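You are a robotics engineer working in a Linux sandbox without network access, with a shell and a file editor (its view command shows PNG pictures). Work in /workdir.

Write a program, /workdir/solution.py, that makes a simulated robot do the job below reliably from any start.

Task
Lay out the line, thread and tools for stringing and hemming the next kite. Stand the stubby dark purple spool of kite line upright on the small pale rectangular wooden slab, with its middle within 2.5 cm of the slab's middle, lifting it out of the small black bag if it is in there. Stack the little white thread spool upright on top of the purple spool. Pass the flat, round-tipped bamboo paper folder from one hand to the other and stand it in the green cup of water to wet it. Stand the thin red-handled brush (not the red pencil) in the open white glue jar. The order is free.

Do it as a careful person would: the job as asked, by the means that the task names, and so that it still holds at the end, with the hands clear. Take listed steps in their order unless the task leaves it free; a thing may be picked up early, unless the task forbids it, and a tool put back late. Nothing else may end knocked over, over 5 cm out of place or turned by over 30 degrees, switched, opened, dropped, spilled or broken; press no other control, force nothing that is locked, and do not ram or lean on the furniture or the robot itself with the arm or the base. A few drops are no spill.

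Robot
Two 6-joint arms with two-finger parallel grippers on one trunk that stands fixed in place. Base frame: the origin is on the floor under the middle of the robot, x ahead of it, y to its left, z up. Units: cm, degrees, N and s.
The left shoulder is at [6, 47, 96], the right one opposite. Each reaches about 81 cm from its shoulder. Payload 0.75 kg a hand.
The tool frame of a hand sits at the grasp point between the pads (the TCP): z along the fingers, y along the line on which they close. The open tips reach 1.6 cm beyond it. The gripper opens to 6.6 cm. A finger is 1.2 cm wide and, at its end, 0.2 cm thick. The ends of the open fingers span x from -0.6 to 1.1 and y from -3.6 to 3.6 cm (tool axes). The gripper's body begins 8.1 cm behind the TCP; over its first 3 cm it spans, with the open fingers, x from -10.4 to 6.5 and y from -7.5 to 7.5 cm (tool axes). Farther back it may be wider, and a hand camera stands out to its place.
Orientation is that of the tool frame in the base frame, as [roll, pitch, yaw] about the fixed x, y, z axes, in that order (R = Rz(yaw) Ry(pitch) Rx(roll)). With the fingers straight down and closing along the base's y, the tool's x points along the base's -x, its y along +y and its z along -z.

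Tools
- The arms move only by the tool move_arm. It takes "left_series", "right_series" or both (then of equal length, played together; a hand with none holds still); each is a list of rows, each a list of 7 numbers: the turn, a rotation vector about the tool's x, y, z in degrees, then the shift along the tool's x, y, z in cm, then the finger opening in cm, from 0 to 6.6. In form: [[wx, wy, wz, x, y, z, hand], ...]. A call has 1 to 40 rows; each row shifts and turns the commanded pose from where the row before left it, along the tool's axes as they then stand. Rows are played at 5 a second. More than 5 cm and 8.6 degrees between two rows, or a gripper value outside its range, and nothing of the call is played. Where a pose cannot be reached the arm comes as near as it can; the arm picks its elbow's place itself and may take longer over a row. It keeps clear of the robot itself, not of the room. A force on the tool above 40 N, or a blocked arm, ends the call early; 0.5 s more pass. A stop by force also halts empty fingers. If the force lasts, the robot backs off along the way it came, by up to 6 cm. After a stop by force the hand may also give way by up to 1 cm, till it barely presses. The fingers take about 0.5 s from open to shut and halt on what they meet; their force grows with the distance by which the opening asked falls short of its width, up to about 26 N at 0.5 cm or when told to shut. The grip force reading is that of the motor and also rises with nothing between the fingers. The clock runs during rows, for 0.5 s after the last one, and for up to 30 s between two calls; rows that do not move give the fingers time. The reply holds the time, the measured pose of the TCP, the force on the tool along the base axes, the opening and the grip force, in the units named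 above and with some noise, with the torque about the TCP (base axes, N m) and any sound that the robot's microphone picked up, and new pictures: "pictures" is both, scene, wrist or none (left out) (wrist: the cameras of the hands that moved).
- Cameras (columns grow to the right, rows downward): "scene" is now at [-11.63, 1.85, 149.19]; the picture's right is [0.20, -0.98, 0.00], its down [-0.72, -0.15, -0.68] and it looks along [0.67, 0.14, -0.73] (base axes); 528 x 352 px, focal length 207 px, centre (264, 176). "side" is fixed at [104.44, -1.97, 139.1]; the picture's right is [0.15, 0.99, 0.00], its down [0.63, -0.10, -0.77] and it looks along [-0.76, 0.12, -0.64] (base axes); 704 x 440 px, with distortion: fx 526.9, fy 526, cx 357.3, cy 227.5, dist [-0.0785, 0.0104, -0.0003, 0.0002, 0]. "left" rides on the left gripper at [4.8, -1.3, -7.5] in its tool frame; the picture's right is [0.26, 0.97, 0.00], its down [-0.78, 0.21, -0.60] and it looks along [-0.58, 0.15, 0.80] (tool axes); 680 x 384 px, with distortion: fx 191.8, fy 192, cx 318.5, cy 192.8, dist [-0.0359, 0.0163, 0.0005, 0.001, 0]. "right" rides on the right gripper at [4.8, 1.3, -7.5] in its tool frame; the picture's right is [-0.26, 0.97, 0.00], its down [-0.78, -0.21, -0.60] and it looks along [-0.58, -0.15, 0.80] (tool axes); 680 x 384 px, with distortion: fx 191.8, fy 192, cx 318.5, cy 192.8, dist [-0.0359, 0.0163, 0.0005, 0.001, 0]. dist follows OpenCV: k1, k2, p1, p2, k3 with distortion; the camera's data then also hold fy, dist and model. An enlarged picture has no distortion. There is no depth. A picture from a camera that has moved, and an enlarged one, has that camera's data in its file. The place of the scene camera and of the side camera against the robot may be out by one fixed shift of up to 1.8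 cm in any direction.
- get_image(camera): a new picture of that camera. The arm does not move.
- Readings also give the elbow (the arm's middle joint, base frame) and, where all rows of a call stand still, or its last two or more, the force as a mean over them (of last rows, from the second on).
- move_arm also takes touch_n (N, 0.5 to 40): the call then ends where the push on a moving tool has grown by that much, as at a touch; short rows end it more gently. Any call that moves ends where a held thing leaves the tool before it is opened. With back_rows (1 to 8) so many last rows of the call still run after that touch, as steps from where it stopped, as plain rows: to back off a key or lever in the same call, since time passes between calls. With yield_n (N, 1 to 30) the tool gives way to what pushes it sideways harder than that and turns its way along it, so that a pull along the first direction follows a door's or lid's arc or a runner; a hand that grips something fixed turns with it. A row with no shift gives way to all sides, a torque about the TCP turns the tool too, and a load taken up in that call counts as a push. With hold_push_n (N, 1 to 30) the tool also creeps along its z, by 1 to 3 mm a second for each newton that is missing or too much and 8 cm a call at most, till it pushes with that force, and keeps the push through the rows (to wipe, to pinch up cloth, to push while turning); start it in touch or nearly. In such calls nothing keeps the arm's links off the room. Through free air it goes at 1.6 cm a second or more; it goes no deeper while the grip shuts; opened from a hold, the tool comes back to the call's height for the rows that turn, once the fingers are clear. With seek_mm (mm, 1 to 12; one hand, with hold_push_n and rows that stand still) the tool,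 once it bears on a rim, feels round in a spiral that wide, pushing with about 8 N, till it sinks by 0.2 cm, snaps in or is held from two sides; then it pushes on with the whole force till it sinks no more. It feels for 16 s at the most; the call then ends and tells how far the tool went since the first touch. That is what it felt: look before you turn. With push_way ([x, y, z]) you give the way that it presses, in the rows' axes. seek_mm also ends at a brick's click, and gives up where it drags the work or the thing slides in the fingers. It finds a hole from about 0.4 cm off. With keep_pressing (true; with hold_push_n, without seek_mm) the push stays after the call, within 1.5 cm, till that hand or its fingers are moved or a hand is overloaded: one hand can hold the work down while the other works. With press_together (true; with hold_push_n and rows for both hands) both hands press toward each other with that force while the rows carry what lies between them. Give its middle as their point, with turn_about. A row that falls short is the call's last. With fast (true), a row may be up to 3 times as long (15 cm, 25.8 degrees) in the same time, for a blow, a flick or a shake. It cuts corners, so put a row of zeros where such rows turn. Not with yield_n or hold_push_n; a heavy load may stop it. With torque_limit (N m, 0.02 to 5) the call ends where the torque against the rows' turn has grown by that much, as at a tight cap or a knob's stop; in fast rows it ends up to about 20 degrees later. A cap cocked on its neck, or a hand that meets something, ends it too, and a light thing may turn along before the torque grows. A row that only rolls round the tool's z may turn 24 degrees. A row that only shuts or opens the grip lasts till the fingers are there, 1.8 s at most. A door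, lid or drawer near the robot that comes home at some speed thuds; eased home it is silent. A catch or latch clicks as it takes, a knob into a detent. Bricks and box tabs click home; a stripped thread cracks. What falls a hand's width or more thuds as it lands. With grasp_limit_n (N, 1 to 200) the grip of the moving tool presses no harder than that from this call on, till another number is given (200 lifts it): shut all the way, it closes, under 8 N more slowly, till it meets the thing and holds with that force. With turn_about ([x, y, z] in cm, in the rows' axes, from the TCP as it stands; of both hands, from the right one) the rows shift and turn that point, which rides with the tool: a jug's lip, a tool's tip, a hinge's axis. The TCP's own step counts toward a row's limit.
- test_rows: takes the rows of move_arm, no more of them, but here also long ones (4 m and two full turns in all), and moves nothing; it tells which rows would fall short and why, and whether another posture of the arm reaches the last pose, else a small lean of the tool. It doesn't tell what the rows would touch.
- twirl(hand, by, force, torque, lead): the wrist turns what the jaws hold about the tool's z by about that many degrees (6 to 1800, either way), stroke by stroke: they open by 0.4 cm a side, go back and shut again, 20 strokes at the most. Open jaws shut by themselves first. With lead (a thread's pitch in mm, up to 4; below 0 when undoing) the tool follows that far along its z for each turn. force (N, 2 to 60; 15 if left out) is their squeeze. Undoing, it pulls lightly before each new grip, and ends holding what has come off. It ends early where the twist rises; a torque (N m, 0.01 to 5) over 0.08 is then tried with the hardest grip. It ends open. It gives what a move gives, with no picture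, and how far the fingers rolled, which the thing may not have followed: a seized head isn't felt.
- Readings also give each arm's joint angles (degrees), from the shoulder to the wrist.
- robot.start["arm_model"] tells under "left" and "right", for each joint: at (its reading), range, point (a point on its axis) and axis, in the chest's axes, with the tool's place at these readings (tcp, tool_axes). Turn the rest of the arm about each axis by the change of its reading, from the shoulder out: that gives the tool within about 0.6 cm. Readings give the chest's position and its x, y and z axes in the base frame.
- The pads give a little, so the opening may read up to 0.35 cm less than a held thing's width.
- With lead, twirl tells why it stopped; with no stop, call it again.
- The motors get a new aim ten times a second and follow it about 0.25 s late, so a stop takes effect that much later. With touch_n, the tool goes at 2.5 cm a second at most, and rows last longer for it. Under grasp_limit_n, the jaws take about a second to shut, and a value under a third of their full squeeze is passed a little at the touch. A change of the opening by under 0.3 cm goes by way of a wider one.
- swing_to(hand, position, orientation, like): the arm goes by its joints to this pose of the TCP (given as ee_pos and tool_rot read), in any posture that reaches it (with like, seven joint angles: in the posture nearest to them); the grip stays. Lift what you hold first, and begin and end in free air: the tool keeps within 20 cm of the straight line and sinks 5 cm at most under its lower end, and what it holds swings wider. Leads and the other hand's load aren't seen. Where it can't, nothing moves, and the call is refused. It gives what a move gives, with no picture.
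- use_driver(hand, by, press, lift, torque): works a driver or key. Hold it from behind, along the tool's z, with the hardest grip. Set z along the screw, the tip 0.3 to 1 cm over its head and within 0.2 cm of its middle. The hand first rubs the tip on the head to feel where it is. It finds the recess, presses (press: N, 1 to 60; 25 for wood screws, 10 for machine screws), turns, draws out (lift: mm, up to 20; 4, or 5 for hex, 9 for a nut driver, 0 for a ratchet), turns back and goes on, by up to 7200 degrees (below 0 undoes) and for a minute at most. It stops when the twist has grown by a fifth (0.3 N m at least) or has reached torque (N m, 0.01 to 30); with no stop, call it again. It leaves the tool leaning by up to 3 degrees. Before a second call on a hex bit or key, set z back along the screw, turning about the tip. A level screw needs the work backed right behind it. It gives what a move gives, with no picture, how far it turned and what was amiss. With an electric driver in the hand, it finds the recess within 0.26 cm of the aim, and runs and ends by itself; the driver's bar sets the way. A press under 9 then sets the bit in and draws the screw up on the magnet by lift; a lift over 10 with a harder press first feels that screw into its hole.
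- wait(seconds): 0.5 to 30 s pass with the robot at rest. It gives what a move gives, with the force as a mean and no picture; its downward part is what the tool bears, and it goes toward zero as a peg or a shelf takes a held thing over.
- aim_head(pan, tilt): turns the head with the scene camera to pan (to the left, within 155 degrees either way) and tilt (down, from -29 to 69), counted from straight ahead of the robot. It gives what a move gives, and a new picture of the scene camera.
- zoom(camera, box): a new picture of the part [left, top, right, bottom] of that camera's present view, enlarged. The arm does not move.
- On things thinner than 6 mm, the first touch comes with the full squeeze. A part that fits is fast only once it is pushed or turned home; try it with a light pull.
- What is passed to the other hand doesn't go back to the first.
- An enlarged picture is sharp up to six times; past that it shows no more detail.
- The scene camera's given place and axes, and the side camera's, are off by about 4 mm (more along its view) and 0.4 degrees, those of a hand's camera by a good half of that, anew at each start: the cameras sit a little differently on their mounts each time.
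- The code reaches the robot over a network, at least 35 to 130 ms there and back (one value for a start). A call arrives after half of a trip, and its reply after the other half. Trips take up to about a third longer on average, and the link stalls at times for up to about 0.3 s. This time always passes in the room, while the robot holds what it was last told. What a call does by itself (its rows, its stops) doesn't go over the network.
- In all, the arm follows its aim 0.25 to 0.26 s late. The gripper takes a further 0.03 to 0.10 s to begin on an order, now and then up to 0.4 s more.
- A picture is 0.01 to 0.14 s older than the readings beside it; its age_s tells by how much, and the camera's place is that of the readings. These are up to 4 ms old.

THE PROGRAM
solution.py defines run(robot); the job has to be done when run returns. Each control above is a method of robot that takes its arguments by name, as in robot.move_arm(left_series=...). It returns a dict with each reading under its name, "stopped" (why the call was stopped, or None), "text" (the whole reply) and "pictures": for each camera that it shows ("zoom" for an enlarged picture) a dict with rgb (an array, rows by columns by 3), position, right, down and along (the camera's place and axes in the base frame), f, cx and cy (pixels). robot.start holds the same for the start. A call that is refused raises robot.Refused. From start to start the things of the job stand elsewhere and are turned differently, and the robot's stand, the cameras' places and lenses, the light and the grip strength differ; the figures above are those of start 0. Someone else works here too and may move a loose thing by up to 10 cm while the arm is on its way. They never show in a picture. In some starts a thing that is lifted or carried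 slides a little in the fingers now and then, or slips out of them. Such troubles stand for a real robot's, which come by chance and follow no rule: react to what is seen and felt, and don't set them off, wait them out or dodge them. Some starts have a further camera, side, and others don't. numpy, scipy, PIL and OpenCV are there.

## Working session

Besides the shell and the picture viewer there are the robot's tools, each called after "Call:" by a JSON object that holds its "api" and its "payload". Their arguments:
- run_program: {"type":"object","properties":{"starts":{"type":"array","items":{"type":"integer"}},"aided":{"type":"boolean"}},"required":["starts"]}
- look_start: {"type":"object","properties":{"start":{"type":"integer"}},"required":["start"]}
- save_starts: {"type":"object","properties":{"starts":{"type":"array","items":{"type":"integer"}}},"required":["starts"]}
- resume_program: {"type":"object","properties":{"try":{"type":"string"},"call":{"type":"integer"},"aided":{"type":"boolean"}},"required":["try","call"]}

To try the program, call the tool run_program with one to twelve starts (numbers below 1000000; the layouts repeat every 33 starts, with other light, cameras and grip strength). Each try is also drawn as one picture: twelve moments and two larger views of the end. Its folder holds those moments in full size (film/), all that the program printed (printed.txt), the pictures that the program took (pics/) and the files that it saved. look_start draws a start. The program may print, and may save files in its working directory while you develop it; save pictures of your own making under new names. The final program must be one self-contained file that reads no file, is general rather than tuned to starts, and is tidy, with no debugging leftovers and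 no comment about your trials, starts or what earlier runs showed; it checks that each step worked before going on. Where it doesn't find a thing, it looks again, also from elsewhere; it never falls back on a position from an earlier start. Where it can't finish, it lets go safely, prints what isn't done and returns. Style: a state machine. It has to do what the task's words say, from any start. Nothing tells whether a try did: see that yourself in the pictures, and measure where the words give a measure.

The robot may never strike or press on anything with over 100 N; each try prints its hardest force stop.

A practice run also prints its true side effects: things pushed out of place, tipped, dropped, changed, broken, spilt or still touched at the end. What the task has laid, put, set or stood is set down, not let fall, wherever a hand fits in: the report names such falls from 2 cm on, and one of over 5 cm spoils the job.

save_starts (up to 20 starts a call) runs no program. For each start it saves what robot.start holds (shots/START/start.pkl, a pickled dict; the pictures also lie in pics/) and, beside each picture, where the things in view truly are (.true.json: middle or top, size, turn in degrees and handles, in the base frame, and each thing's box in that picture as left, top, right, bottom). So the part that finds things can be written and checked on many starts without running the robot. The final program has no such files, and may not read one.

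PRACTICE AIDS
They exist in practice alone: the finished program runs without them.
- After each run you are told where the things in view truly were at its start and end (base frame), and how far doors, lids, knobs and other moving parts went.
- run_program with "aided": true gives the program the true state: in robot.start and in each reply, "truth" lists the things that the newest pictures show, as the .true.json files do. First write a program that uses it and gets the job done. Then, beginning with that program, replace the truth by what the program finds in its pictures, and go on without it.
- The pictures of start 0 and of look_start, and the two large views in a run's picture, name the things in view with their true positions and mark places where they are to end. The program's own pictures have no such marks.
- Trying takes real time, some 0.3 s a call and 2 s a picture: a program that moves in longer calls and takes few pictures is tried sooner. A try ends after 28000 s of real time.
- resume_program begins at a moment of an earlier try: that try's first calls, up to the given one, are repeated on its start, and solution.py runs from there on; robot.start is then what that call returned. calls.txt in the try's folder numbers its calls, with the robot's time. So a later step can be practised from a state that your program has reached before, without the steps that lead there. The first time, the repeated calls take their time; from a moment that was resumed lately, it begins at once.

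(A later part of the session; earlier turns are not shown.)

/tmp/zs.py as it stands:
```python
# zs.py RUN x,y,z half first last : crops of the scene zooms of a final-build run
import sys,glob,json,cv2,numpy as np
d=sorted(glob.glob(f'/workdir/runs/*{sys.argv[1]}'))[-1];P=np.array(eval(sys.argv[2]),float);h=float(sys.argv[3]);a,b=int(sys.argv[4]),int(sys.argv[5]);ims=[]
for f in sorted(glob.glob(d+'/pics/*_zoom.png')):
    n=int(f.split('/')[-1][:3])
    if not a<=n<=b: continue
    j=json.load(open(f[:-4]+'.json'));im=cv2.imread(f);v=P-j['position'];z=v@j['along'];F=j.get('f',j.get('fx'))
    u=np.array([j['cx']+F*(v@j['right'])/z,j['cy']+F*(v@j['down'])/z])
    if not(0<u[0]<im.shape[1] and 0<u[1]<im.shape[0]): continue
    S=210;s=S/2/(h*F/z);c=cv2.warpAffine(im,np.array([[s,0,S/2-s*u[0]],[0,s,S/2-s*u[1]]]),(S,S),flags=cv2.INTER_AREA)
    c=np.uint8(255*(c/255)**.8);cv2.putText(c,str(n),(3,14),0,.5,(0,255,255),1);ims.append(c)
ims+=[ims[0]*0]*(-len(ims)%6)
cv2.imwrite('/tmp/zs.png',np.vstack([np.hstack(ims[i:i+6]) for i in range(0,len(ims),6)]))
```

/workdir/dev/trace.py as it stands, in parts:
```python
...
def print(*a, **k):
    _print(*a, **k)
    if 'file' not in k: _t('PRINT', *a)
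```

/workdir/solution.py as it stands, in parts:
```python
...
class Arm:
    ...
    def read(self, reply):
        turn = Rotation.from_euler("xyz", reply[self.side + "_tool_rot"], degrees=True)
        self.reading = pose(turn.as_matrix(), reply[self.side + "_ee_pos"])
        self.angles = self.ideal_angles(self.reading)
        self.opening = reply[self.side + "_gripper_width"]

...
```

View /tmp/zs.png

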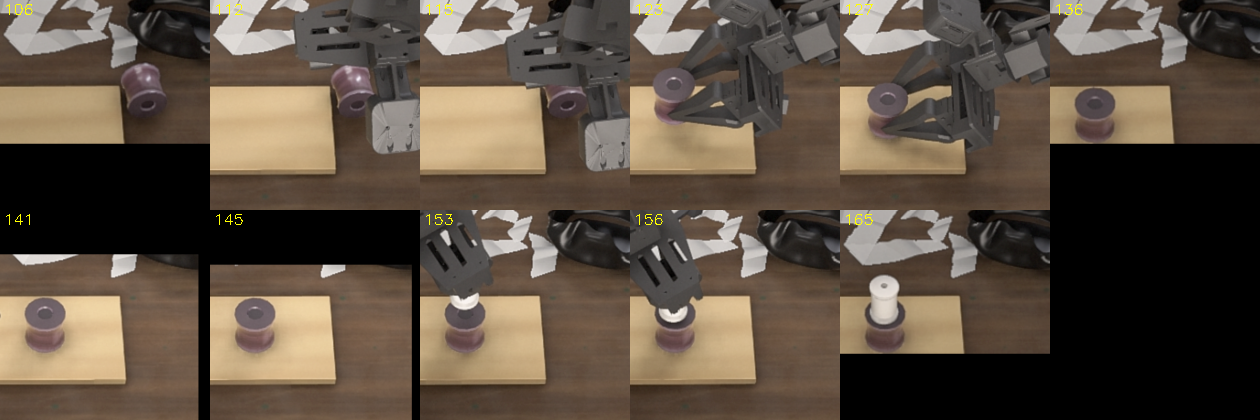

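Call:
{"api": "run_program", "payload": {"starts": [500000,500001,500002,500003,500004,500005,500006,500007,500008,500009,500010]}}

```text
start 500000: the program ran to its end; ended at 226 s after 151 calls; force stops 0; side effects: none; picture: runs/042_start500000/film.png
truly, at the start (base frame, cm): line spool middle [53.8, -22.6, 73.8], turned -129.0 degrees; dye sample board middle [41.7, -6.3, 72.2], turned 93.0 degrees; thread spool middle [26.7, -12.9, 73.9], turned 81.0 degrees; bamboo paper folder middle [33.2, -18.9, 72.1], turned 0.0 degrees; rinse cup middle [35.5, 16.9, 76.1], turned -74.0 degrees; glue brush middle [43.1, 4.4, 72.1], turned -10.0 degrees; glue jar middle [57.2, 25.7, 76.4], turned 81.0 degrees; paper offcut middle [53.5, -15.8, 72.0], its own corners [[49.9, -14.4, 71.8], [51.0, -17.0, 71.8], [54.4, -17.3, 72.1], [56.8, -14.5, 71.8]], 100% lying open; small open bag middle [55.5, -22.8, 73.4]; paper offcut middle [54.0, -8.7, 72.0], its own corners [[51.8, -4.8, 71.8], [52.8, -10.0, 72.2], [55.7, -13.0, 71.8], [54.9, -2.6, 71.8]], 100% lying open; paper offcut middle [57.2, -5.3, 71.9], its own corners [[55.0, -2.3, 71.8], [51.9, -4.6, 71.8], [60.8, -8.6, 71.8], [60.5, -5.3, 71.8]], 100% lying open; paper offcut middle [57.3, -13.5, 72.0], its own corners [[55.2, -12.7, 71.9], [55.7, -13.7, 71.9], [59.5, -15.0, 71.8], [58.1, -12.8, 71.8]], 100% lying open; paper offcut middle [60.2, -2.0, 71.9], its own corners [[58.2, -0.7, 72.3], [58.5, -4.4, 71.9], [61.7, -5.5, 71.8], [61.8, 0.4, 71.8]], 100% lying open; paper offcut middle [59.7, -11.4, 72.0], its own corners [[59.2, -8.9, 71.8], [58.3, -13.0, 71.8], [60.8, -12.3, 72.0], [60.9, -10.3, 71.8]], 100% lying open
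truly, at the end (base frame, cm): line spool middle [41.6, -6.3, 74.7], turned -123.0 degrees; dye sample board middle [41.7, -6.3, 72.2], turned 93.0 degrees; thread spool middle [41.6, -6.5, 78.8], turned -10.0 degrees; bamboo paper folder middle [36.7, 18.0, 79.3], turned -145.0 degrees; rinse cup middle [35.5, 16.9, 76.1], turned -74.0 degrees; glue brush middle [57.8, 23.9, 80.6], turned 95.0 degrees; glue jar middle [57.2, 25.7, 76.4], turned 81.0 degrees; small open bag middle [55.4, -22.9, 73.4]; paper offcut middle [53.5, -15.8, 72.0], its own corners [[49.9, -14.4, 71.8], [51.0, -17.0, 71.8], [54.4, -17.3, 72.1], [56.8, -14.5, 71.8]], 100% lying open; paper offcut middle [57.3, -13.5, 72.0], its own corners [[55.2, -12.7, 71.9], [55.7, -13.7, 71.9], [59.5, -15.0, 71.8], [58.1, -12.8, 71.8]], 100% lying open; paper offcut middle [54.0, -8.7, 72.0], its own corners [[51.8, -4.8, 71.8], [52.8, -10.0, 72.2], [55.7, -13.0, 71.8], [54.9, -2.6, 71.8]], 100% lying open; paper offcut middle [59.7, -11.4, 72.0], its own corners [[59.2, -8.9, 71.8], [58.3, -13.0, 71.8], [60.8, -12.3, 72.0], [60.9, -10.3, 71.8]], 100% lying open; paper strip middle [73.3, -30.0, 72.0], its own corners [[64.8, -28.2, 72.0], [65.1, -30.7, 72.0], [82.0, -31.1, 72.0], [81.3, -29.0, 72.0]], 100% lying open
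All done.

start 500001: the program ran to its end; ended at 263 s after 191 calls; force stops 0; side effects: none; picture: runs/042_start500001/film.png
truly, at the start (base frame, cm): line spool middle [51.8, -26.2, 73.8], turned -39.0 degrees; dye sample board middle [33.7, -4.0, 72.2], turned 1.0 degrees; thread spool middle [22.7, -10.6, 73.9], turned 87.0 degrees; bamboo paper folder middle [33.3, -19.7, 72.1], turned 142.0 degrees; rinse cup middle [25.2, 24.1, 76.1], turned 12.0 degrees; glue brush middle [27.7, 8.8, 72.1], turned -9.0 degrees; glue jar middle [53.4, 8.9, 76.4], turned 138.0 degrees; paper offcut middle [49.0, -8.7, 72.0], its own corners [[46.8, -4.8, 71.8], [47.8, -10.0, 72.2], [50.7, -13.0, 71.8], [49.9, -2.6, 71.8]], 100% lying open; paper offcut middle [52.2, -5.3, 71.9], its own corners [[50.0, -2.3, 71.8], [46.9, -4.5, 71.8], [55.8, -8.6, 71.8], [55.5, -5.3, 71.8]], 100% lying open; paper offcut middle [55.2, -2.0, 71.9], its own corners [[53.2, -0.7, 72.3], [53.5, -4.4, 71.9], [56.7, -5.5, 71.8], [56.8, 0.5, 71.8]], 100% lying open; small open bag middle [50.5, -22.8, 73.4]; paper offcut middle [48.5, -15.8, 72.0], its own corners [[44.9, -14.4, 71.8], [46.0, -17.0, 71.8], [49.4, -17.3, 72.1], [51.8, -14.5, 71.8]], 100% lying open; paper offcut middle [52.3, -13.5, 72.0], its own corners [[50.2, -12.7, 71.9], [50.7, -13.7, 71.9], [54.5, -14.9, 71.8], [53.1, -12.8, 71.8]], 100% lying open; paper offcut middle [54.7, -11.4, 72.0], its own corners [[54.2, -8.9, 71.8], [53.3, -13.0, 71.8], [55.8, -12.3, 72.0], [55.9, -10.3, 71.8]], 100% lying open
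truly, at the end (base frame, cm): line spool middle [33.6, -4.0, 74.7], turned 46.0 degrees; dye sample board middle [33.7, -4.0, 72.2], turned 1.0 degrees; thread spool middle [33.5, -4.0, 78.8], turned 24.0 degrees; bamboo paper folder middle [26.9, 23.5, 78.8], turned 160.0 degrees; rinse cup middle [25.2, 24.1, 76.1], turned 12.0 degrees; glue brush middle [52.8, 7.7, 79.9], turned 62.0 degrees; glue jar middle [53.4, 8.9, 76.4], turned 138.0 degrees; small open bag middle [50.6, -23.7, 73.3]; paper offcut middle [49.5, -14.9, 72.0], its own corners [[46.2, -12.9, 71.8], [46.9, -15.7, 71.8], [50.1, -16.6, 72.1], [53.0, -14.2, 71.8]], 100% lying open; paper strip middle [68.3, -30.0, 72.0], its own corners [[59.8, -28.2, 72.0], [60.1, -30.7, 72.0], [77.0, -31.1, 72.0], [76.3, -29.0, 72.0]], 100% lying open; paper offcut middle [52.3, -13.5, 72.0], its own corners [[50.2, -12.7, 71.9], [50.7, -13.7, 71.9], [54.5, -14.9, 71.8], [53.1, -12.8, 71.8]], 100% lying open; paper offcut middle [54.7, -11.4, 72.0], its own corners [[54.2, -8.9, 71.8], [53.3, -13.0, 71.8], [55.8, -12.3, 72.0], [55.9, -10.3, 71.8]], 100% lying open; paper offcut middle [49.0, -8.7, 72.0], its own corners [[46.8, -4.8, 71.8], [47.8, -10.0, 72.2], [50.7, -13.0, 71.8], [49.9, -2.6, 71.8]], 100% lying open; paper offcut middle [52.2, -5.3, 71.9], its own corners [[50.0, -2.3, 71.8], [46.9, -4.5, 71.8], [55.8, -8.6, 71.8], [55.5, -5.3, 71.8]], 100% lying open
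All done.

start 500002: the program ran to its end; ended at 233 s after 159 calls; force stops 0; side effects: none; picture: runs/042_start500002/film.png
truly, at the start (base frame, cm): line spool middle [56.9, -20.6, 73.8], turned 62.0 degrees; dye sample board middle [41.0, -7.0, 72.2], turned 0.0 degrees; thread spool middle [31.9, -5.3, 73.9], turned -130.0 degrees; bamboo paper folder middle [34.5, -22.2, 72.1], turned -43.0 degrees; rinse cup middle [31.1, 16.9, 76.1], turned 53.0 degrees; glue brush middle [42.6, 4.5, 72.1], turned 170.0 degrees; glue jar middle [52.2, 26.0, 76.4], turned -130.0 degrees; paper offcut middle [54.0, -8.7, 72.0], its own corners [[51.8, -4.8, 71.8], [52.8, -10.0, 72.2], [55.7, -13.0, 71.8], [54.9, -2.6, 71.8]], 100% lying open; paper offcut middle [57.2, -5.3, 71.9], its own corners [[55.0, -2.3, 71.8], [51.9, -4.6, 71.8], [60.8, -8.6, 71.8], [60.5, -5.3, 71.8]], 100% lying open; paper offcut middle [60.2, -2.0, 71.9], its own corners [[58.2, -0.7, 72.3], [58.5, -4.4, 71.9], [61.7, -5.5, 71.8], [61.8, 0.4, 71.8]], 100% lying open; paper offcut middle [53.5, -15.8, 72.0], its own corners [[49.9, -14.4, 71.8], [51.0, -17.0, 71.8], [54.4, -17.3, 72.1], [56.8, -14.5, 71.8]], 100% lying open; small open bag middle [55.5, -22.8, 73.4]; paper offcut middle [57.3, -13.5, 72.0], its own corners [[55.2, -12.7, 71.9], [55.7, -13.7, 71.9], [59.5, -15.0, 71.8], [58.1, -12.8, 71.8]], 100% lying open; paper offcut middle [59.7, -11.4, 72.0], its own corners [[59.2, -8.9, 71.8], [58.3, -13.0, 71.8], [60.8, -12.3, 72.0], [60.9, -10.3, 71.8]], 100% lying open
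truly, at the end (base frame, cm): line spool middle [40.8, -6.9, 74.7], turned 107.0 degrees; dye sample board middle [41.0, -7.0, 72.2], turned 0.0 degrees; thread spool middle [40.7, -6.8, 78.8], turned 70.0 degrees; bamboo paper folder middle [32.7, 18.0, 78.8], turned -145.0 degrees; rinse cup middle [31.1, 16.9, 76.1], turned 53.0 degrees; glue brush middle [52.4, 24.1, 80.6], turned 90.0 degrees; glue jar middle [52.2, 26.0, 76.4], turned -130.0 degrees; small open bag middle [54.8, -22.9, 73.4]; paper offcut middle [53.0, -14.2, 72.0], its own corners [[50.2, -11.6, 71.8], [50.3, -14.4, 71.8], [53.3, -16.0, 72.1], [56.6, -14.3, 71.8]], 100% lying open; paper offcut middle [57.3, -13.5, 72.0], its own corners [[55.2, -12.7, 71.9], [55.7, -13.7, 71.9], [59.5, -15.0, 71.8], [58.1, -12.8, 71.8]], 100% lying open; paper offcut middle [54.0, -8.7, 72.0], its own corners [[51.8, -4.8, 71.8], [52.8, -10.0, 72.2], [55.7, -13.0, 71.8], [54.9, -2.6, 71.8]], 100% lying open; paper offcut middle [59.7, -11.4, 72.0], its own corners [[59.2, -8.9, 71.8], [58.3, -13.0, 71.8], [60.8, -12.3, 72.0], [60.9, -10.3, 71.8]], 100% lying open; paper strip middle [73.3, -30.0, 72.0], its own corners [[64.8, -28.2, 72.0], [65.1, -30.7, 72.0], [82.0, -31.1, 72.0], [81.3, -29.0, 72.0]], 100% lying open; paper offcut middle [57.2, -5.3, 71.9], its own corners [[55.0, -2.3, 71.8], [51.9, -4.6, 71.8], [60.8, -8.6, 71.8], [60.5, -5.3, 71.8]], 100% lying open
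All done.

start 500003: the program ran to its end; ended at 212 s after 152 calls; force stops 0; side effects: none; picture: runs/042_start500003/film.png
truly, at the start (base frame, cm): line spool middle [56.4, -26.2, 73.8], turned 121.0 degrees; dye sample board middle [36.1, -14.2, 72.2], turned 156.0 degrees; thread spool middle [26.7, -0.4, 73.9], turned 36.0 degrees; bamboo paper folder middle [34.0, -28.4, 72.1], turned -15.0 degrees; rinse cup middle [29.0, 12.5, 76.1], turned 91.0 degrees; glue brush middle [48.4, 3.1, 72.1], turned 170.0 degrees; glue jar middle [50.7, 21.6, 76.4], turned -153.0 degrees; paper offcut middle [53.5, -20.8, 72.0], its own corners [[49.9, -19.4, 71.8], [51.0, -22.0, 71.8], [54.4, -22.3, 72.1], [56.8, -19.5, 71.8]], 100% lying open; small open bag middle [55.5, -27.8, 73.4]; paper offcut middle [54.0, -13.7, 72.0], its own corners [[51.8, -9.8, 71.8], [52.8, -15.0, 72.2], [55.7, -18.0, 71.8], [54.9, -7.6, 71.8]], 100% lying open; paper offcut middle [57.3, -18.5, 72.0], its own corners [[55.2, -17.7, 71.9], [55.7, -18.7, 71.9], [59.5, -20.0, 71.8], [58.1, -17.8, 71.8]], 100% lying open; paper offcut middle [59.7, -16.4, 72.0], its own corners [[59.2, -13.9, 71.8], [58.3, -18.0, 71.8], [60.8, -17.3, 72.0], [60.9, -15.3, 71.8]], 100% lying open; paper offcut middle [57.2, -10.3, 71.9], its own corners [[55.0, -7.3, 71.8], [51.9, -9.6, 71.8], [60.8, -13.6, 71.8], [60.5, -10.3, 71.8]], 100% lying open; paper offcut middle [60.2, -7.0, 71.9], its own corners [[58.2, -5.7, 72.3], [58.5, -9.4, 71.9], [61.7, -10.5, 71.8], [61.8, -4.6, 71.8]], 100% lying open
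truly, at the end (base frame, cm): line spool middle [36.2, -14.0, 74.7], turned -90.0 degrees; dye sample board middle [36.1, -14.2, 72.2], turned 156.0 degrees; thread spool middle [36.3, -14.1, 78.8], turned 37.0 degrees; bamboo paper folder middle [30.5, 13.4, 78.6], turned -147.0 degrees; rinse cup middle [29.0, 12.5, 76.1], turned 91.0 degrees; glue brush middle [51.1, 20.3, 79.9], turned 114.0 degrees; glue jar middle [50.7, 21.6, 76.4], turned -153.0 degrees; small open bag middle [55.5, -27.8, 73.4]; paper offcut middle [53.5, -20.8, 72.0], its own corners [[49.9, -19.4, 71.8], [51.0, -22.0, 71.8], [54.4, -22.3, 72.1], [56.8, -19.5, 71.8]], 100% lying open; paper offcut middle [57.3, -18.5, 72.0], its own corners [[55.2, -17.7, 71.9], [55.7, -18.7, 71.9], [59.5, -20.0, 71.8], [58.1, -17.8, 71.8]], 100% lying open; paper offcut middle [54.0, -13.7, 72.0], its own corners [[51.8, -9.8, 71.8], [52.8, -15.0, 72.2], [55.7, -18.0, 71.8], [54.9, -7.6, 71.8]], 100% lying open; paper offcut middle [59.7, -16.4, 72.0], its own corners [[59.2, -13.9, 71.8], [58.3, -18.0, 71.8], [60.8, -17.3, 72.0], [60.9, -15.3, 71.8]], 100% lying open; paper offcut middle [57.2, -10.3, 71.9], its own corners [[55.0, -7.3, 71.8], [51.9, -9.6, 71.8], [60.8, -13.6, 71.8], [60.5, -10.3, 71.8]], 100% lying open; paper strip middle [73.3, -35.0, 72.0], its own corners [[64.8, -33.2, 72.0], [65.1, -35.7, 72.0], [82.0, -36.1, 72.0], [81.3, -34.0, 72.0]], 100% lying open; paper offcut middle [60.2, -7.0, 71.9], its own corners [[58.2, -5.7, 72.3], [58.5, -9.4, 71.9], [61.7, -10.5, 71.8], [61.8, -4.6, 71.8]], 100% lying open
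All done.

start 500004: the program ran to its end; ended at 220 s after 156 calls; force stops 0; side effects: none; picture: runs/042_start500004/film.png
truly, at the start (base frame, cm): line spool middle [52.5, -24.9, 73.8], turned 20.0 degrees; dye sample board middle [42.0, -5.6, 72.2], turned -95.0 degrees; thread spool middle [26.1, -12.6, 73.9], turned -89.0 degrees; bamboo paper folder middle [35.6, -22.2, 72.1], turned -177.0 degrees; rinse cup middle [42.2, 26.7, 76.1], turned 92.0 degrees; glue brush middle [44.1, 14.3, 72.1], turned -173.0 degrees; glue jar middle [57.0, 25.7, 76.4], turned 19.0 degrees; paper offcut middle [53.5, -15.8, 72.0], its own corners [[49.9, -14.4, 71.8], [51.0, -17.0, 71.8], [54.4, -17.3, 72.1], [56.8, -14.5, 71.8]], 100% lying open; paper offcut middle [54.0, -8.7, 72.0], its own corners [[51.8, -4.8, 71.8], [52.8, -10.0, 72.2], [55.7, -13.0, 71.8], [54.9, -2.6, 71.8]], 100% lying open; small open bag middle [55.5, -22.8, 73.4]; paper offcut middle [57.2, -5.3, 71.9], its own corners [[55.0, -2.3, 71.8], [51.9, -4.5, 71.8], [60.8, -8.6, 71.8], [60.5, -5.3, 71.8]], 100% lying open; paper offcut middle [60.2, -2.0, 71.9], its own corners [[58.2, -0.7, 72.3], [58.5, -4.4, 71.9], [61.7, -5.5, 71.8], [61.8, 0.5, 71.8]], 100% lying open; paper offcut middle [57.3, -13.5, 72.0], its own corners [[55.2, -12.7, 71.9], [55.7, -13.7, 71.9], [59.5, -14.9, 71.8], [58.1, -12.8, 71.8]], 100% lying open; paper offcut middle [59.7, -11.4, 72.0], its own corners [[59.2, -8.9, 71.8], [58.3, -13.0, 71.8], [60.8, -12.3, 72.0], [60.9, -10.3, 71.8]], 100% lying open
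truly, at the end (base frame, cm): line spool middle [42.1, -5.8, 74.7], turned 50.0 degrees; dye sample board middle [42.0, -5.6, 72.2], turned -95.0 degrees; thread spool middle [42.0, -5.9, 78.8], turned 170.0 degrees; bamboo paper folder middle [42.9, 28.2, 79.2], turned -116.0 degrees; rinse cup middle [42.2, 26.7, 76.1], turned 92.0 degrees; glue brush middle [57.2, 23.8, 80.6], turned 93.0 degrees; glue jar middle [57.0, 25.7, 76.4], turned 19.0 degrees; small open bag middle [55.2, -23.0, 73.4]; paper offcut middle [53.5, -15.8, 72.0], its own corners [[49.9, -14.4, 71.8], [51.0, -17.0, 71.8], [54.4, -17.3, 72.1], [56.8, -14.5, 71.8]], 100% lying open; paper offcut middle [57.3, -13.5, 72.0], its own corners [[55.2, -12.7, 71.9], [55.7, -13.7, 71.9], [59.5, -14.9, 71.8], [58.1, -12.8, 71.8]], 100% lying open; paper offcut middle [59.7, -11.4, 72.0], its own corners [[59.2, -8.9, 71.8], [58.3, -13.0, 71.8], [60.8, -12.3, 72.0], [60.9, -10.3, 71.8]], 100% lying open; paper offcut middle [54.0, -8.7, 72.0], its own corners [[51.8, -4.8, 71.8], [52.8, -10.0, 72.2], [55.7, -13.0, 71.8], [54.9, -2.6, 71.8]], 100% lying open; paper strip middle [73.3, -30.0, 72.0], its own corners [[64.8, -28.2, 72.0], [65.1, -30.7, 72.0], [82.0, -31.1, 72.0], [81.3, -29.0, 72.0]], 100% lying open
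All done.

start 500005: the program ran to its end; ended at 260 s after 178 calls; force stops 0; side effects: none; picture: runs/042_start500005/film.png
truly, at the start (base frame, cm): line spool middle [48.7, -22.7, 73.8], turned -147.0 degrees; dye sample board middle [41.0, -7.0, 72.2], turned 0.0 degrees; thread spool middle [30.0, -13.3, 73.9], turned -69.0 degrees; bamboo paper folder middle [29.0, -25.3, 72.1], turned -128.0 degrees; rinse cup middle [42.4, 24.3, 76.1], turned -97.0 degrees; glue brush middle [33.7, 3.3, 72.1], turned 179.0 degrees; glue jar middle [49.6, 9.6, 76.4], turned 104.0 degrees; paper offcut middle [54.0, -8.7, 72.0], its own corners [[51.8, -4.8, 71.8], [52.8, -10.0, 72.2], [55.7, -13.0, 71.8], [54.9, -2.6, 71.8]], 100% lying open; paper offcut middle [57.2, -5.3, 71.9], its own corners [[55.0, -2.3, 71.8], [51.9, -4.6, 71.8], [60.8, -8.6, 71.8], [60.5, -5.3, 71.8]], 100% lying open; paper offcut middle [60.2, -2.0, 71.9], its own corners [[58.2, -0.7, 72.3], [58.5, -4.4, 71.9], [61.7, -5.5, 71.8], [61.8, 0.4, 71.8]], 100% lying open; paper offcut middle [53.5, -15.8, 72.0], its own corners [[49.9, -14.4, 71.8], [51.0, -17.0, 71.8], [54.4, -17.3, 72.1], [56.8, -14.5, 71.8]], 100% lying open; paper offcut middle [57.3, -13.5, 72.0], its own corners [[55.2, -12.7, 71.9], [55.7, -13.7, 71.9], [59.5, -15.0, 71.8], [58.1, -12.8, 71.8]], 100% lying open; paper offcut middle [59.7, -11.4, 72.0], its own corners [[59.2, -8.9, 71.8], [58.3, -13.0, 71.8], [60.8, -12.3, 72.0], [60.9, -10.3, 71.8]], 100% lying open
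truly, at the end (base frame, cm): line spool middle [41.2, -6.9, 74.7], turned 42.0 degrees; dye sample board middle [41.0, -7.0, 72.2], turned 0.0 degrees; thread spool middle [41.1, -7.0, 78.8], turned 122.0 degrees; bamboo paper folder middle [43.4, 25.7, 79.3], turned -124.0 degrees; rinse cup middle [42.4, 24.3, 76.1], turned -97.0 degrees; glue brush middle [49.2, 7.8, 80.6], turned 79.0 degrees; glue jar middle [49.6, 9.6, 76.4], turned 104.0 degrees; small open bag middle [55.6, -22.9, 73.4]; paper offcut middle [53.5, -15.8, 72.0], its own corners [[49.9, -14.4, 71.8], [51.0, -17.0, 71.8], [54.4, -17.3, 72.1], [56.8, -14.5, 71.8]], 100% lying open; paper offcut middle [57.3, -13.5, 72.0], its own corners [[55.2, -12.7, 71.9], [55.7, -13.7, 71.9], [59.5, -15.0, 71.8], [58.1, -12.8, 71.8]], 100% lying open; paper offcut middle [54.0, -8.7, 72.0], its own corners [[51.8, -4.8, 71.8], [52.8, -10.0, 72.2], [55.7, -13.0, 71.8], [54.9, -2.6, 71.8]], 100% lying open; paper offcut middle [59.7, -11.4, 72.0], its own corners [[59.2, -8.9, 71.8], [58.3, -13.0, 71.8], [60.8, -12.3, 72.0], [60.9, -10.3, 71.8]], 100% lying open; paper strip middle [73.3, -30.0, 72.0], its own corners [[64.8, -28.2, 72.0], [65.1, -30.7, 72.0], [82.0, -31.1, 72.0], [81.3, -29.0, 72.0]], 100% lying open; paper offcut middle [57.2, -5.3, 71.9], its own corners [[55.0, -2.3, 71.8], [51.9, -4.6, 71.8], [60.8, -8.6, 71.8], [60.5, -5.3, 71.8]], 100% lying open
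All done.

start 500006: the program ran to its end; ended at 222 s after 151 calls; force stops 0; side effects: none; picture: runs/042_start500006/film.png
truly, at the start (base frame, cm): line spool middle [54.6, -19.3, 73.8], turned 145.0 degrees; dye sample board middle [34.3, -4.8, 72.2], turned 85.0 degrees; thread spool middle [24.9, 4.9, 73.9], turned 130.0 degrees; bamboo paper folder middle [26.4, -21.2, 72.1], turned 25.0 degrees; rinse cup middle [30.4, 33.2, 76.1], turned -68.0 degrees; glue brush middle [35.7, 11.7, 72.1], turned -10.0 degrees; glue jar middle [32.8, 20.9, 76.4], turned -179.0 degrees; paper offcut middle [48.5, -10.8, 72.0], its own corners [[44.9, -9.4, 71.8], [46.0, -12.0, 71.8], [49.4, -12.3, 72.1], [51.8, -9.5, 71.8]], 100% lying open; paper offcut middle [49.0, -3.7, 72.0], its own corners [[46.8, 0.2, 71.8], [47.8, -5.0, 72.2], [50.7, -8.0, 71.8], [49.9, 2.4, 71.8]], 100% lying open; paper offcut middle [52.3, -8.5, 72.0], its own corners [[50.2, -7.7, 71.9], [50.7, -8.7, 71.9], [54.5, -9.9, 71.8], [53.1, -7.8, 71.8]], 100% lying open; paper offcut middle [52.2, -0.3, 71.9], its own corners [[50.0, 2.7, 71.8], [46.9, 0.5, 71.8], [55.8, -3.6, 71.8], [55.5, -0.3, 71.8]], 100% lying open; small open bag middle [53.0, -18.9, 73.4]; paper offcut middle [54.7, -6.4, 72.0], its own corners [[54.2, -3.9, 71.8], [53.3, -8.0, 71.8], [55.8, -7.3, 72.0], [55.9, -5.3, 71.8]], 100% lying open
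truly, at the end (base frame, cm): line spool middle [34.1, -5.1, 74.7], turned -179.0 degrees; dye sample board middle [34.3, -4.8, 72.2], turned 85.0 degrees; thread spool middle [33.9, -5.0, 78.8], turned -156.0 degrees; bamboo paper folder middle [31.9, 32.1, 78.8], turned 143.0 degrees; rinse cup middle [30.4, 33.2, 76.1], turned -68.0 degrees; glue brush middle [33.1, 19.5, 79.9], turned 108.0 degrees; glue jar middle [32.8, 20.8, 76.4], turned -179.0 degrees; small open bag middle [53.0, -18.9, 73.4]; paper offcut middle [48.5, -10.8, 72.0], its own corners [[44.9, -9.4, 71.8], [46.0, -12.0, 71.8], [49.4, -12.3, 72.1], [51.8, -9.5, 71.8]], 100% lying open; paper strip middle [68.3, -25.0, 72.0], its own corners [[59.8, -23.2, 72.0], [60.1, -25.7, 72.0], [77.0, -26.1, 72.0], [76.3, -24.0, 72.0]], 100% lying open; paper offcut middle [52.3, -8.5, 72.0], its own corners [[50.2, -7.7, 71.9], [50.7, -8.7, 71.9], [54.5, -9.9, 71.8], [53.1, -7.8, 71.8]], 100% lying open; paper offcut middle [54.7, -6.4, 72.0], its own corners [[54.2, -3.9, 71.8], [53.3, -8.0, 71.8], [55.8, -7.3, 72.0], [55.9, -5.3, 71.8]], 100% lying open; paper offcut middle [49.0, -3.7, 72.0], its own corners [[46.8, 0.2, 71.8], [47.8, -5.0, 72.2], [50.7, -8.0, 71.8], [49.9, 2.4, 71.8]], 100% lying open
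All done.

start 500007: the program ran to its end; ended at 261 s after 170 calls; force stops 1, the hardest at 40 N; side effects: none; picture: runs/042_start500007/film.png
truly, at the start (base frame, cm): line spool middle [53.1, -26.6, 73.8], turned 78.0 degrees; dye sample board middle [34.6, -12.3, 72.2], turned -105.0 degrees; thread spool middle [32.3, 0.1, 73.9], turned -167.0 degrees; bamboo paper folder middle [25.4, -33.9, 72.1], turned -6.0 degrees; rinse cup middle [25.5, 21.0, 76.1], turned 159.0 degrees; glue brush middle [39.4, 10.8, 72.1], turned -93.0 degrees; glue jar middle [50.2, 7.3, 76.4], turned 43.0 degrees; paper offcut middle [48.5, -20.8, 72.0], its own corners [[44.9, -19.4, 71.8], [46.0, -22.0, 71.8], [49.4, -22.3, 72.1], [51.8, -19.5, 71.8]], 100% lying open; paper offcut middle [49.0, -13.7, 72.0], its own corners [[46.8, -9.8, 71.8], [47.8, -15.0, 72.2], [50.7, -18.0, 71.8], [49.9, -7.6, 71.8]], 100% lying open; small open bag middle [54.4, -28.8, 74.0]; paper offcut middle [52.3, -18.5, 72.0], its own corners [[50.2, -17.7, 71.9], [50.7, -18.7, 71.9], [54.5, -20.0, 71.8], [53.1, -17.8, 71.8]], 100% lying open; paper offcut middle [54.7, -16.4, 72.0], its own corners [[54.2, -13.9, 71.8], [53.3, -18.0, 71.8], [55.8, -17.3, 72.0], [55.9, -15.3, 71.8]], 100% lying open; paper offcut middle [52.2, -10.3, 71.9], its own corners [[50.0, -7.3, 71.8], [46.9, -9.6, 71.8], [55.8, -13.6, 71.8], [55.5, -10.3, 71.8]], 100% lying open; paper offcut middle [55.2, -7.0, 71.9], its own corners [[53.2, -5.7, 72.3], [53.5, -9.4, 71.9], [56.7, -10.5, 71.8], [56.8, -4.6, 71.8]], 100% lying open
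truly, at the end (base frame, cm): line spool middle [34.6, -12.0, 74.7], turned -27.0 degrees; dye sample board middle [34.6, -12.3, 72.2], turned -105.0 degrees; thread spool middle [34.5, -12.1, 78.8], turned -134.0 degrees; bamboo paper folder middle [27.0, 21.8, 79.2], turned -162.0 degrees; rinse cup middle [25.5, 21.0, 76.1], turned 159.0 degrees; glue brush middle [50.1, 5.4, 80.6], turned 87.0 degrees; glue jar middle [50.2, 7.3, 76.4], turned 43.0 degrees; small open bag middle [54.4, -29.4, 73.5]; paper offcut middle [48.5, -20.8, 72.0], its own corners [[44.9, -19.4, 71.8], [46.0, -22.0, 71.8], [49.4, -22.3, 72.1], [51.8, -19.5, 71.8]], 100% lying open; paper offcut middle [52.3, -18.5, 72.0], its own corners [[50.2, -17.7, 71.9], [50.7, -18.7, 71.9], [54.5, -20.0, 71.8], [53.1, -17.8, 71.8]], 100% lying open; paper offcut middle [54.7, -16.4, 72.0], its own corners [[54.2, -13.9, 71.8], [53.3, -18.0, 71.8], [55.8, -17.3, 72.0], [55.9, -15.3, 71.8]], 100% lying open; paper offcut middle [49.0, -13.7, 72.0], its own corners [[46.8, -9.8, 71.8], [47.8, -15.0, 72.2], [50.7, -18.0, 71.8], [49.9, -7.6, 71.8]], 100% lying open; paper strip middle [68.3, -35.0, 72.0], its own corners [[59.8, -33.2, 72.0], [60.1, -35.7, 72.0], [77.0, -36.1, 72.0], [76.3, -34.0, 72.0]], 100% lying open; paper offcut middle [52.2, -10.3, 71.9], its own corners [[50.0, -7.3, 71.8], [46.9, -9.6, 71.8], [55.8, -13.6, 71.8], [55.5, -10.3, 71.8]], 100% lying open; paper offcut middle [55.2, -7.0, 71.9], its own corners [[53.2, -5.7, 72.3], [53.5, -9.4, 71.9], [56.7, -10.5, 71.8], [56.8, -4.6, 71.8]], 100% lying open
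Setback: the left arm fell short: stopped in row 1 (left hand): the force on the tool passed its limit at 40 N (the readings are from after the stop); the commanded pose is now the measured one
All done.

start 500008: the program ran to its end; ended at 266 s after 176 calls; force stops 0; side effects: none; picture: runs/042_start500008/film.png
truly, at the start (base frame, cm): line spool middle [52.1, -29.1, 73.8], turned -119.0 degrees; dye sample board middle [38.4, -3.7, 72.2], turned -178.0 degrees; thread spool middle [26.1, -7.0, 73.9], turned -82.0 degrees; bamboo paper folder middle [28.0, -21.0, 72.1], turned -93.0 degrees; rinse cup middle [32.7, 32.2, 76.1], turned 26.0 degrees; glue brush middle [27.4, 10.6, 72.1], turned -67.0 degrees; glue jar middle [55.3, 25.3, 76.4], turned -158.0 degrees; paper offcut middle [54.0, -8.7, 72.0], its own corners [[51.8, -4.8, 71.8], [52.8, -10.0, 72.2], [55.7, -13.0, 71.8], [54.9, -2.6, 71.8]], 100% lying open; paper offcut middle [57.2, -5.3, 71.9], its own corners [[55.0, -2.3, 71.8], [51.9, -4.6, 71.8], [60.8, -8.6, 71.8], [60.5, -5.3, 71.8]], 100% lying open; paper offcut middle [60.2, -2.0, 71.9], its own corners [[58.2, -0.7, 72.3], [58.5, -4.4, 71.9], [61.7, -5.5, 71.8], [61.8, 0.4, 71.8]], 100% lying open
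truly, at the end (base frame, cm): line spool middle [38.4, -3.8, 74.7], turned -81.0 degrees; dye sample board middle [38.4, -3.7, 72.2], turned -178.0 degrees; thread spool middle [38.3, -3.7, 78.8], turned 179.0 degrees; bamboo paper folder middle [33.6, 30.7, 78.6], turned 121.0 degrees; rinse cup middle [32.7, 32.2, 76.1], turned 26.0 degrees; glue brush middle [55.6, 23.9, 79.9], turned 95.0 degrees; glue jar middle [55.3, 25.3, 76.4], turned -158.0 degrees; small open bag middle [56.5, -24.0, 73.5]; paper offcut middle [53.5, -15.8, 72.0], its own corners [[49.9, -14.4, 71.8], [51.0, -17.0, 71.8], [54.4, -17.3, 72.1], [56.8, -14.5, 71.8]], 100% lying open; paper offcut middle [57.3, -13.5, 72.0], its own corners [[55.2, -12.7, 71.9], [55.7, -13.7, 71.9], [59.5, -15.0, 71.8], [58.1, -12.8, 71.8]], 100% lying open; paper strip middle [73.3, -30.0, 72.0], its own corners [[64.8, -28.2, 72.0], [65.1, -30.7, 72.0], [82.0, -31.1, 72.0], [81.3, -29.0, 72.0]], 100% lying open; paper offcut middle [59.7, -11.4, 72.0], its own corners [[59.2, -8.9, 71.8], [58.3, -13.0, 71.8], [60.8, -12.3, 72.0], [60.9, -10.3, 71.8]], 100% lying open; paper offcut middle [54.0, -8.7, 72.0], its own corners [[51.8, -4.8, 71.8], [52.8, -10.0, 72.2], [55.7, -13.0, 71.8], [54.9, -2.6, 71.8]], 100% lying open
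All done.

start 500009: the program ran to its end; ended at 204 s after 151 calls; force stops 0; side effects: none; picture: runs/042_start500009/film.png
truly, at the start (base frame, cm): line spool middle [55.0, -20.5, 73.8], turned -22.0 degrees; dye sample board middle [41.0, -2.0, 72.2], turned 0.0 degrees; thread spool middle [29.2, -4.6, 73.9], turned 109.0 degrees; bamboo paper folder middle [33.2, -16.1, 72.1], turned 164.0 degrees; rinse cup middle [42.9, 38.5, 76.1], turned 36.0 degrees; glue brush middle [28.3, 12.4, 72.1], turned -60.0 degrees; glue jar middle [46.3, 23.4, 76.4], turned -46.0 degrees; paper offcut middle [57.2, -0.3, 71.9], its own corners [[55.0, 2.7, 71.8], [51.9, 0.4, 71.8], [60.8, -3.6, 71.8], [60.5, -0.3, 71.8]], 100% lying open; paper offcut middle [54.0, -3.7, 72.0], its own corners [[51.8, 0.2, 71.8], [52.8, -5.0, 72.2], [55.7, -8.0, 71.8], [54.9, 2.4, 71.8]], 100% lying open; paper offcut middle [60.2, 3.0, 71.9], its own corners [[58.2, 4.3, 72.3], [58.5, 0.6, 71.9], [61.7, -0.5, 71.8], [61.8, 5.4, 71.8]], 100% lying open
truly, at the end (base frame, cm): line spool middle [41.1, -2.1, 74.7], turned 11.0 degrees; dye sample board middle [41.0, -2.0, 72.2], turned 0.0 degrees; thread spool middle [41.1, -2.1, 78.8], turned 158.0 degrees; bamboo paper folder middle [43.6, 40.0, 79.2], turned -116.0 degrees; rinse cup middle [42.9, 38.5, 76.1], turned 36.0 degrees; glue brush middle [45.5, 22.2, 79.9], turned 57.0 degrees; glue jar middle [46.3, 23.4, 76.4], turned -46.0 degrees; small open bag middle [55.4, -17.8, 73.4]; paper offcut middle [53.5, -10.8, 72.0], its own corners [[49.9, -9.4, 71.8], [51.0, -12.0, 71.8], [54.4, -12.3, 72.1], [56.8, -9.5, 71.8]], 100% lying open; paper offcut middle [57.3, -8.5, 72.0], its own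 corners [[55.2, -7.7, 71.9], [55.7, -8.7, 71.9], [59.5, -10.0, 71.8], [58.1, -7.8, 71.8]], 100% lying open; paper strip middle [73.3, -25.0, 72.0], its own corners [[64.8, -23.2, 72.0], [65.1, -25.7, 72.0], [82.0, -26.1, 72.0], [81.3, -24.0, 72.0]], 100% lying open; paper offcut middle [59.7, -6.4, 72.0], its own corners [[59.2, -3.9, 71.8], [58.3, -8.0, 71.8], [60.8, -7.3, 72.0], [60.9, -5.3, 71.8]], 100% lying open
All done.

start 500010: the program ran to its end; ended at 224 s after 152 calls; force stops 0; side effects: none; picture: runs/042_start500010/film.png
truly, at the start (base frame, cm): line spool middle [57.3, -21.2, 73.8], turned -45.0 degrees; dye sample board middle [41.2, -4.8, 72.2], turned 154.0 degrees; thread spool middle [28.4, -11.8, 73.9], turned 17.0 degrees; bamboo paper folder middle [30.8, -24.8, 72.1], turned 42.0 degrees; rinse cup middle [41.5, 16.1, 76.1], turned -164.0 degrees; glue brush middle [35.2, 9.0, 72.1], turned 0.0 degrees; glue jar middle [51.7, 26.2, 76.4], turned -98.0 degrees; paper offcut middle [53.5, -15.8, 72.0], its own corners [[49.9, -14.4, 71.8], [51.0, -17.0, 71.8], [54.4, -17.3, 72.1], [56.8, -14.5, 71.8]], 100% lying open; small open bag middle [55.5, -22.8, 73.4]; paper offcut middle [54.0, -8.7, 72.0], its own corners [[51.8, -4.8, 71.8], [52.8, -10.0, 72.2], [55.7, -13.0, 71.8], [54.9, -2.6, 71.8]], 100% lying open; paper offcut middle [57.3, -13.5, 72.0], its own corners [[55.2, -12.7, 71.9], [55.7, -13.7, 71.9], [59.5, -15.0, 71.8], [58.1, -12.8, 71.8]], 100% lying open
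truly, at the end (base frame, cm): line spool middle [41.0, -4.9, 74.7], turned -26.0 degrees; dye sample board middle [41.2, -4.8, 72.2], turned 154.0 degrees; thread spool middle [41.0, -4.9, 78.8], turned -66.0 degrees; bamboo paper folder middle [41.3, 17.8, 79.2], turned -85.0 degrees; rinse cup middle [41.5, 16.1, 76.1], turned -164.0 degrees; glue brush middle [52.3, 24.4, 80.6], turned 107.0 degrees; glue jar middle [51.7, 26.2, 76.4], turned -98.0 degrees; small open bag middle [55.5, -22.8, 73.4]; paper offcut middle [53.5, -15.8, 72.0], its own corners [[49.9, -14.4, 71.8], [51.0, -17.0, 71.8], [54.4, -17.3, 72.1], [56.8, -14.5, 71.8]], 100% lying open; paper offcut middle [57.3, -13.5, 72.0], its own corners [[55.2, -12.7, 71.9], [55.7, -13.7, 71.9], [59.5, -15.0, 71.8], [58.1, -12.8, 71.8]], 100% lying open; paper strip middle [73.3, -30.0, 72.0], its own corners [[64.8, -28.2, 72.0], [65.1, -30.7, 72.0], [82.0, -31.1, 72.0], [81.3, -29.0, 72.0]], 100% lying open; paper offcut middle [59.7, -11.4, 72.0], its own corners [[59.2, -8.9, 71.8], [58.3, -13.0, 71.8], [60.8, -12.3, 72.0], [60.9, -10.3, 71.8]], 100% lying open; paper offcut middle [54.0, -8.7, 72.0], its own corners [[51.8, -4.8, 71.8], [52.8, -10.0, 72.2], [55.7, -13.0, 71.8], [54.9, -2.6, 71.8]], 100% lying open
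All done.
```

```bash
cd /workdir; awk '$1>=24 && $1<=66 {printf "%s:%s:%s ", $1,$2,substr($4,1,4)}' runs/042_start500007/calls.txt; echo; grep -n swing runs/042_start500007/calls.txt; python3 /tmp/zs.py 042_start500002 55.5,-20,74 11 100 165
```

```text
24:40.7:get_ 25:44.6:move 26:47.6:move 27:47.8:get_ 28:48.0:zoom 29:50.4:move 30:50.5:get_ 31:50.7:zoom 32:52.7:move 33:53.6:move 34:54.8:move 35:57.0:move 36:57.9:swin 37:61.0:move 38:61.1:get_ 39:61.3:get_ 40:61.6:zoom 41:61.7:zoom 42:61.8:zoom 43:62.0:zoom 44:72.5:move 45:72.6:get_ 46:72.9:zoom 47:74.9:move 48:75.0:get_ 49:75.2:zoom 50:77.2:move 51:78.5:move 52:80.3:move 53:89.0:move 54:89.1:get_ 55:89.4:zoom 56:91.9:move 57:92.0:get_ 58:92.3:zoom 59:95.3:move 60:97.1:move 61:99.3:move 62:105.4:move 63:105.5:get_ 64:105.7:get_ 65:106.0:zoom 66:106.1:zoom 
1:1 2.8 s swing_to
2:2 5.0 s swing_to
36:36 57.9 s swing_to
```

View /tmp/zs.png

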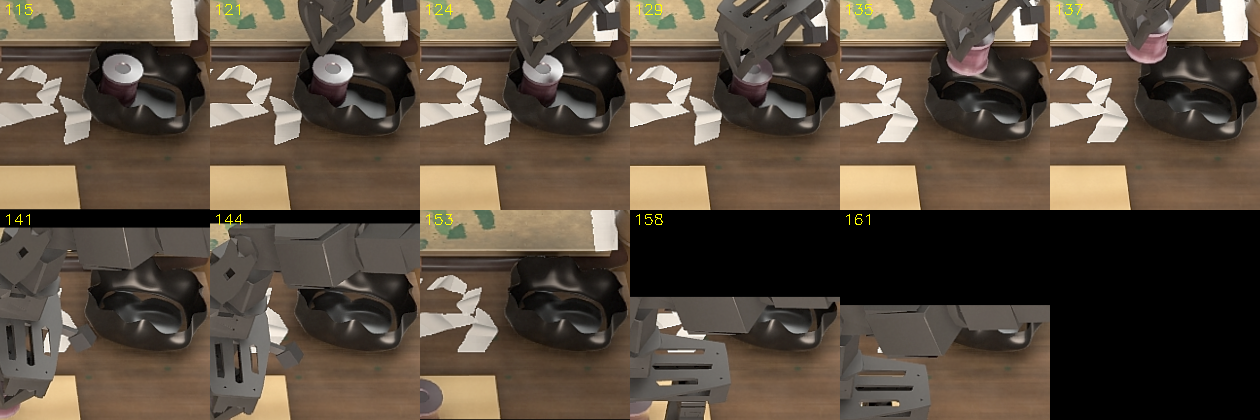

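```bash
cd /workdir && cmp solution.py keep/final_039.py && echo same && wc -l solution.py && python -c "import ast,sys; ast.parse(open('solution.py').read()); print('parses')" && grep -nE "open\(|np\.load|pickle|imread|truth|imwrite|\.save\(" solution.py; grep -nE "^(import|from) " solution.py; grep -niE "start [0-9]|trial|earlier run|debug" solution.py
```

```text
same
1712 solution.py
parses
7:import itertools
8:from dataclasses import dataclass
9:from enum import Enum, auto
10:from functools import cached_property
12:import cv2
13:import numpy as np
14:from scipy import ndimage
15:from scipy.spatial import ConvexHull
16:from scipy.spatial.transform import Rotation
117:        trial = best + dice.normal(size=(tries, len(best))) * spread
118:        trial[0] = best
119:        best, spread = trial[np.argmax(score(trial))], spread * 0.55
805:        trials, guesses = [], []
808:            trials += [(scores[i], poses[i]) for i in np.argsort(-scores)[:60]]
809:        for _, trial in sorted(trials, key=lambda entry: -entry[0])[:800]:
810:            apart = [length((trial - guess)[:3, 2:].T) @ [1, 1 if len(guesses) < 4 else 0.2] for guess in guesses]
812:                guesses.append(trial)
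```

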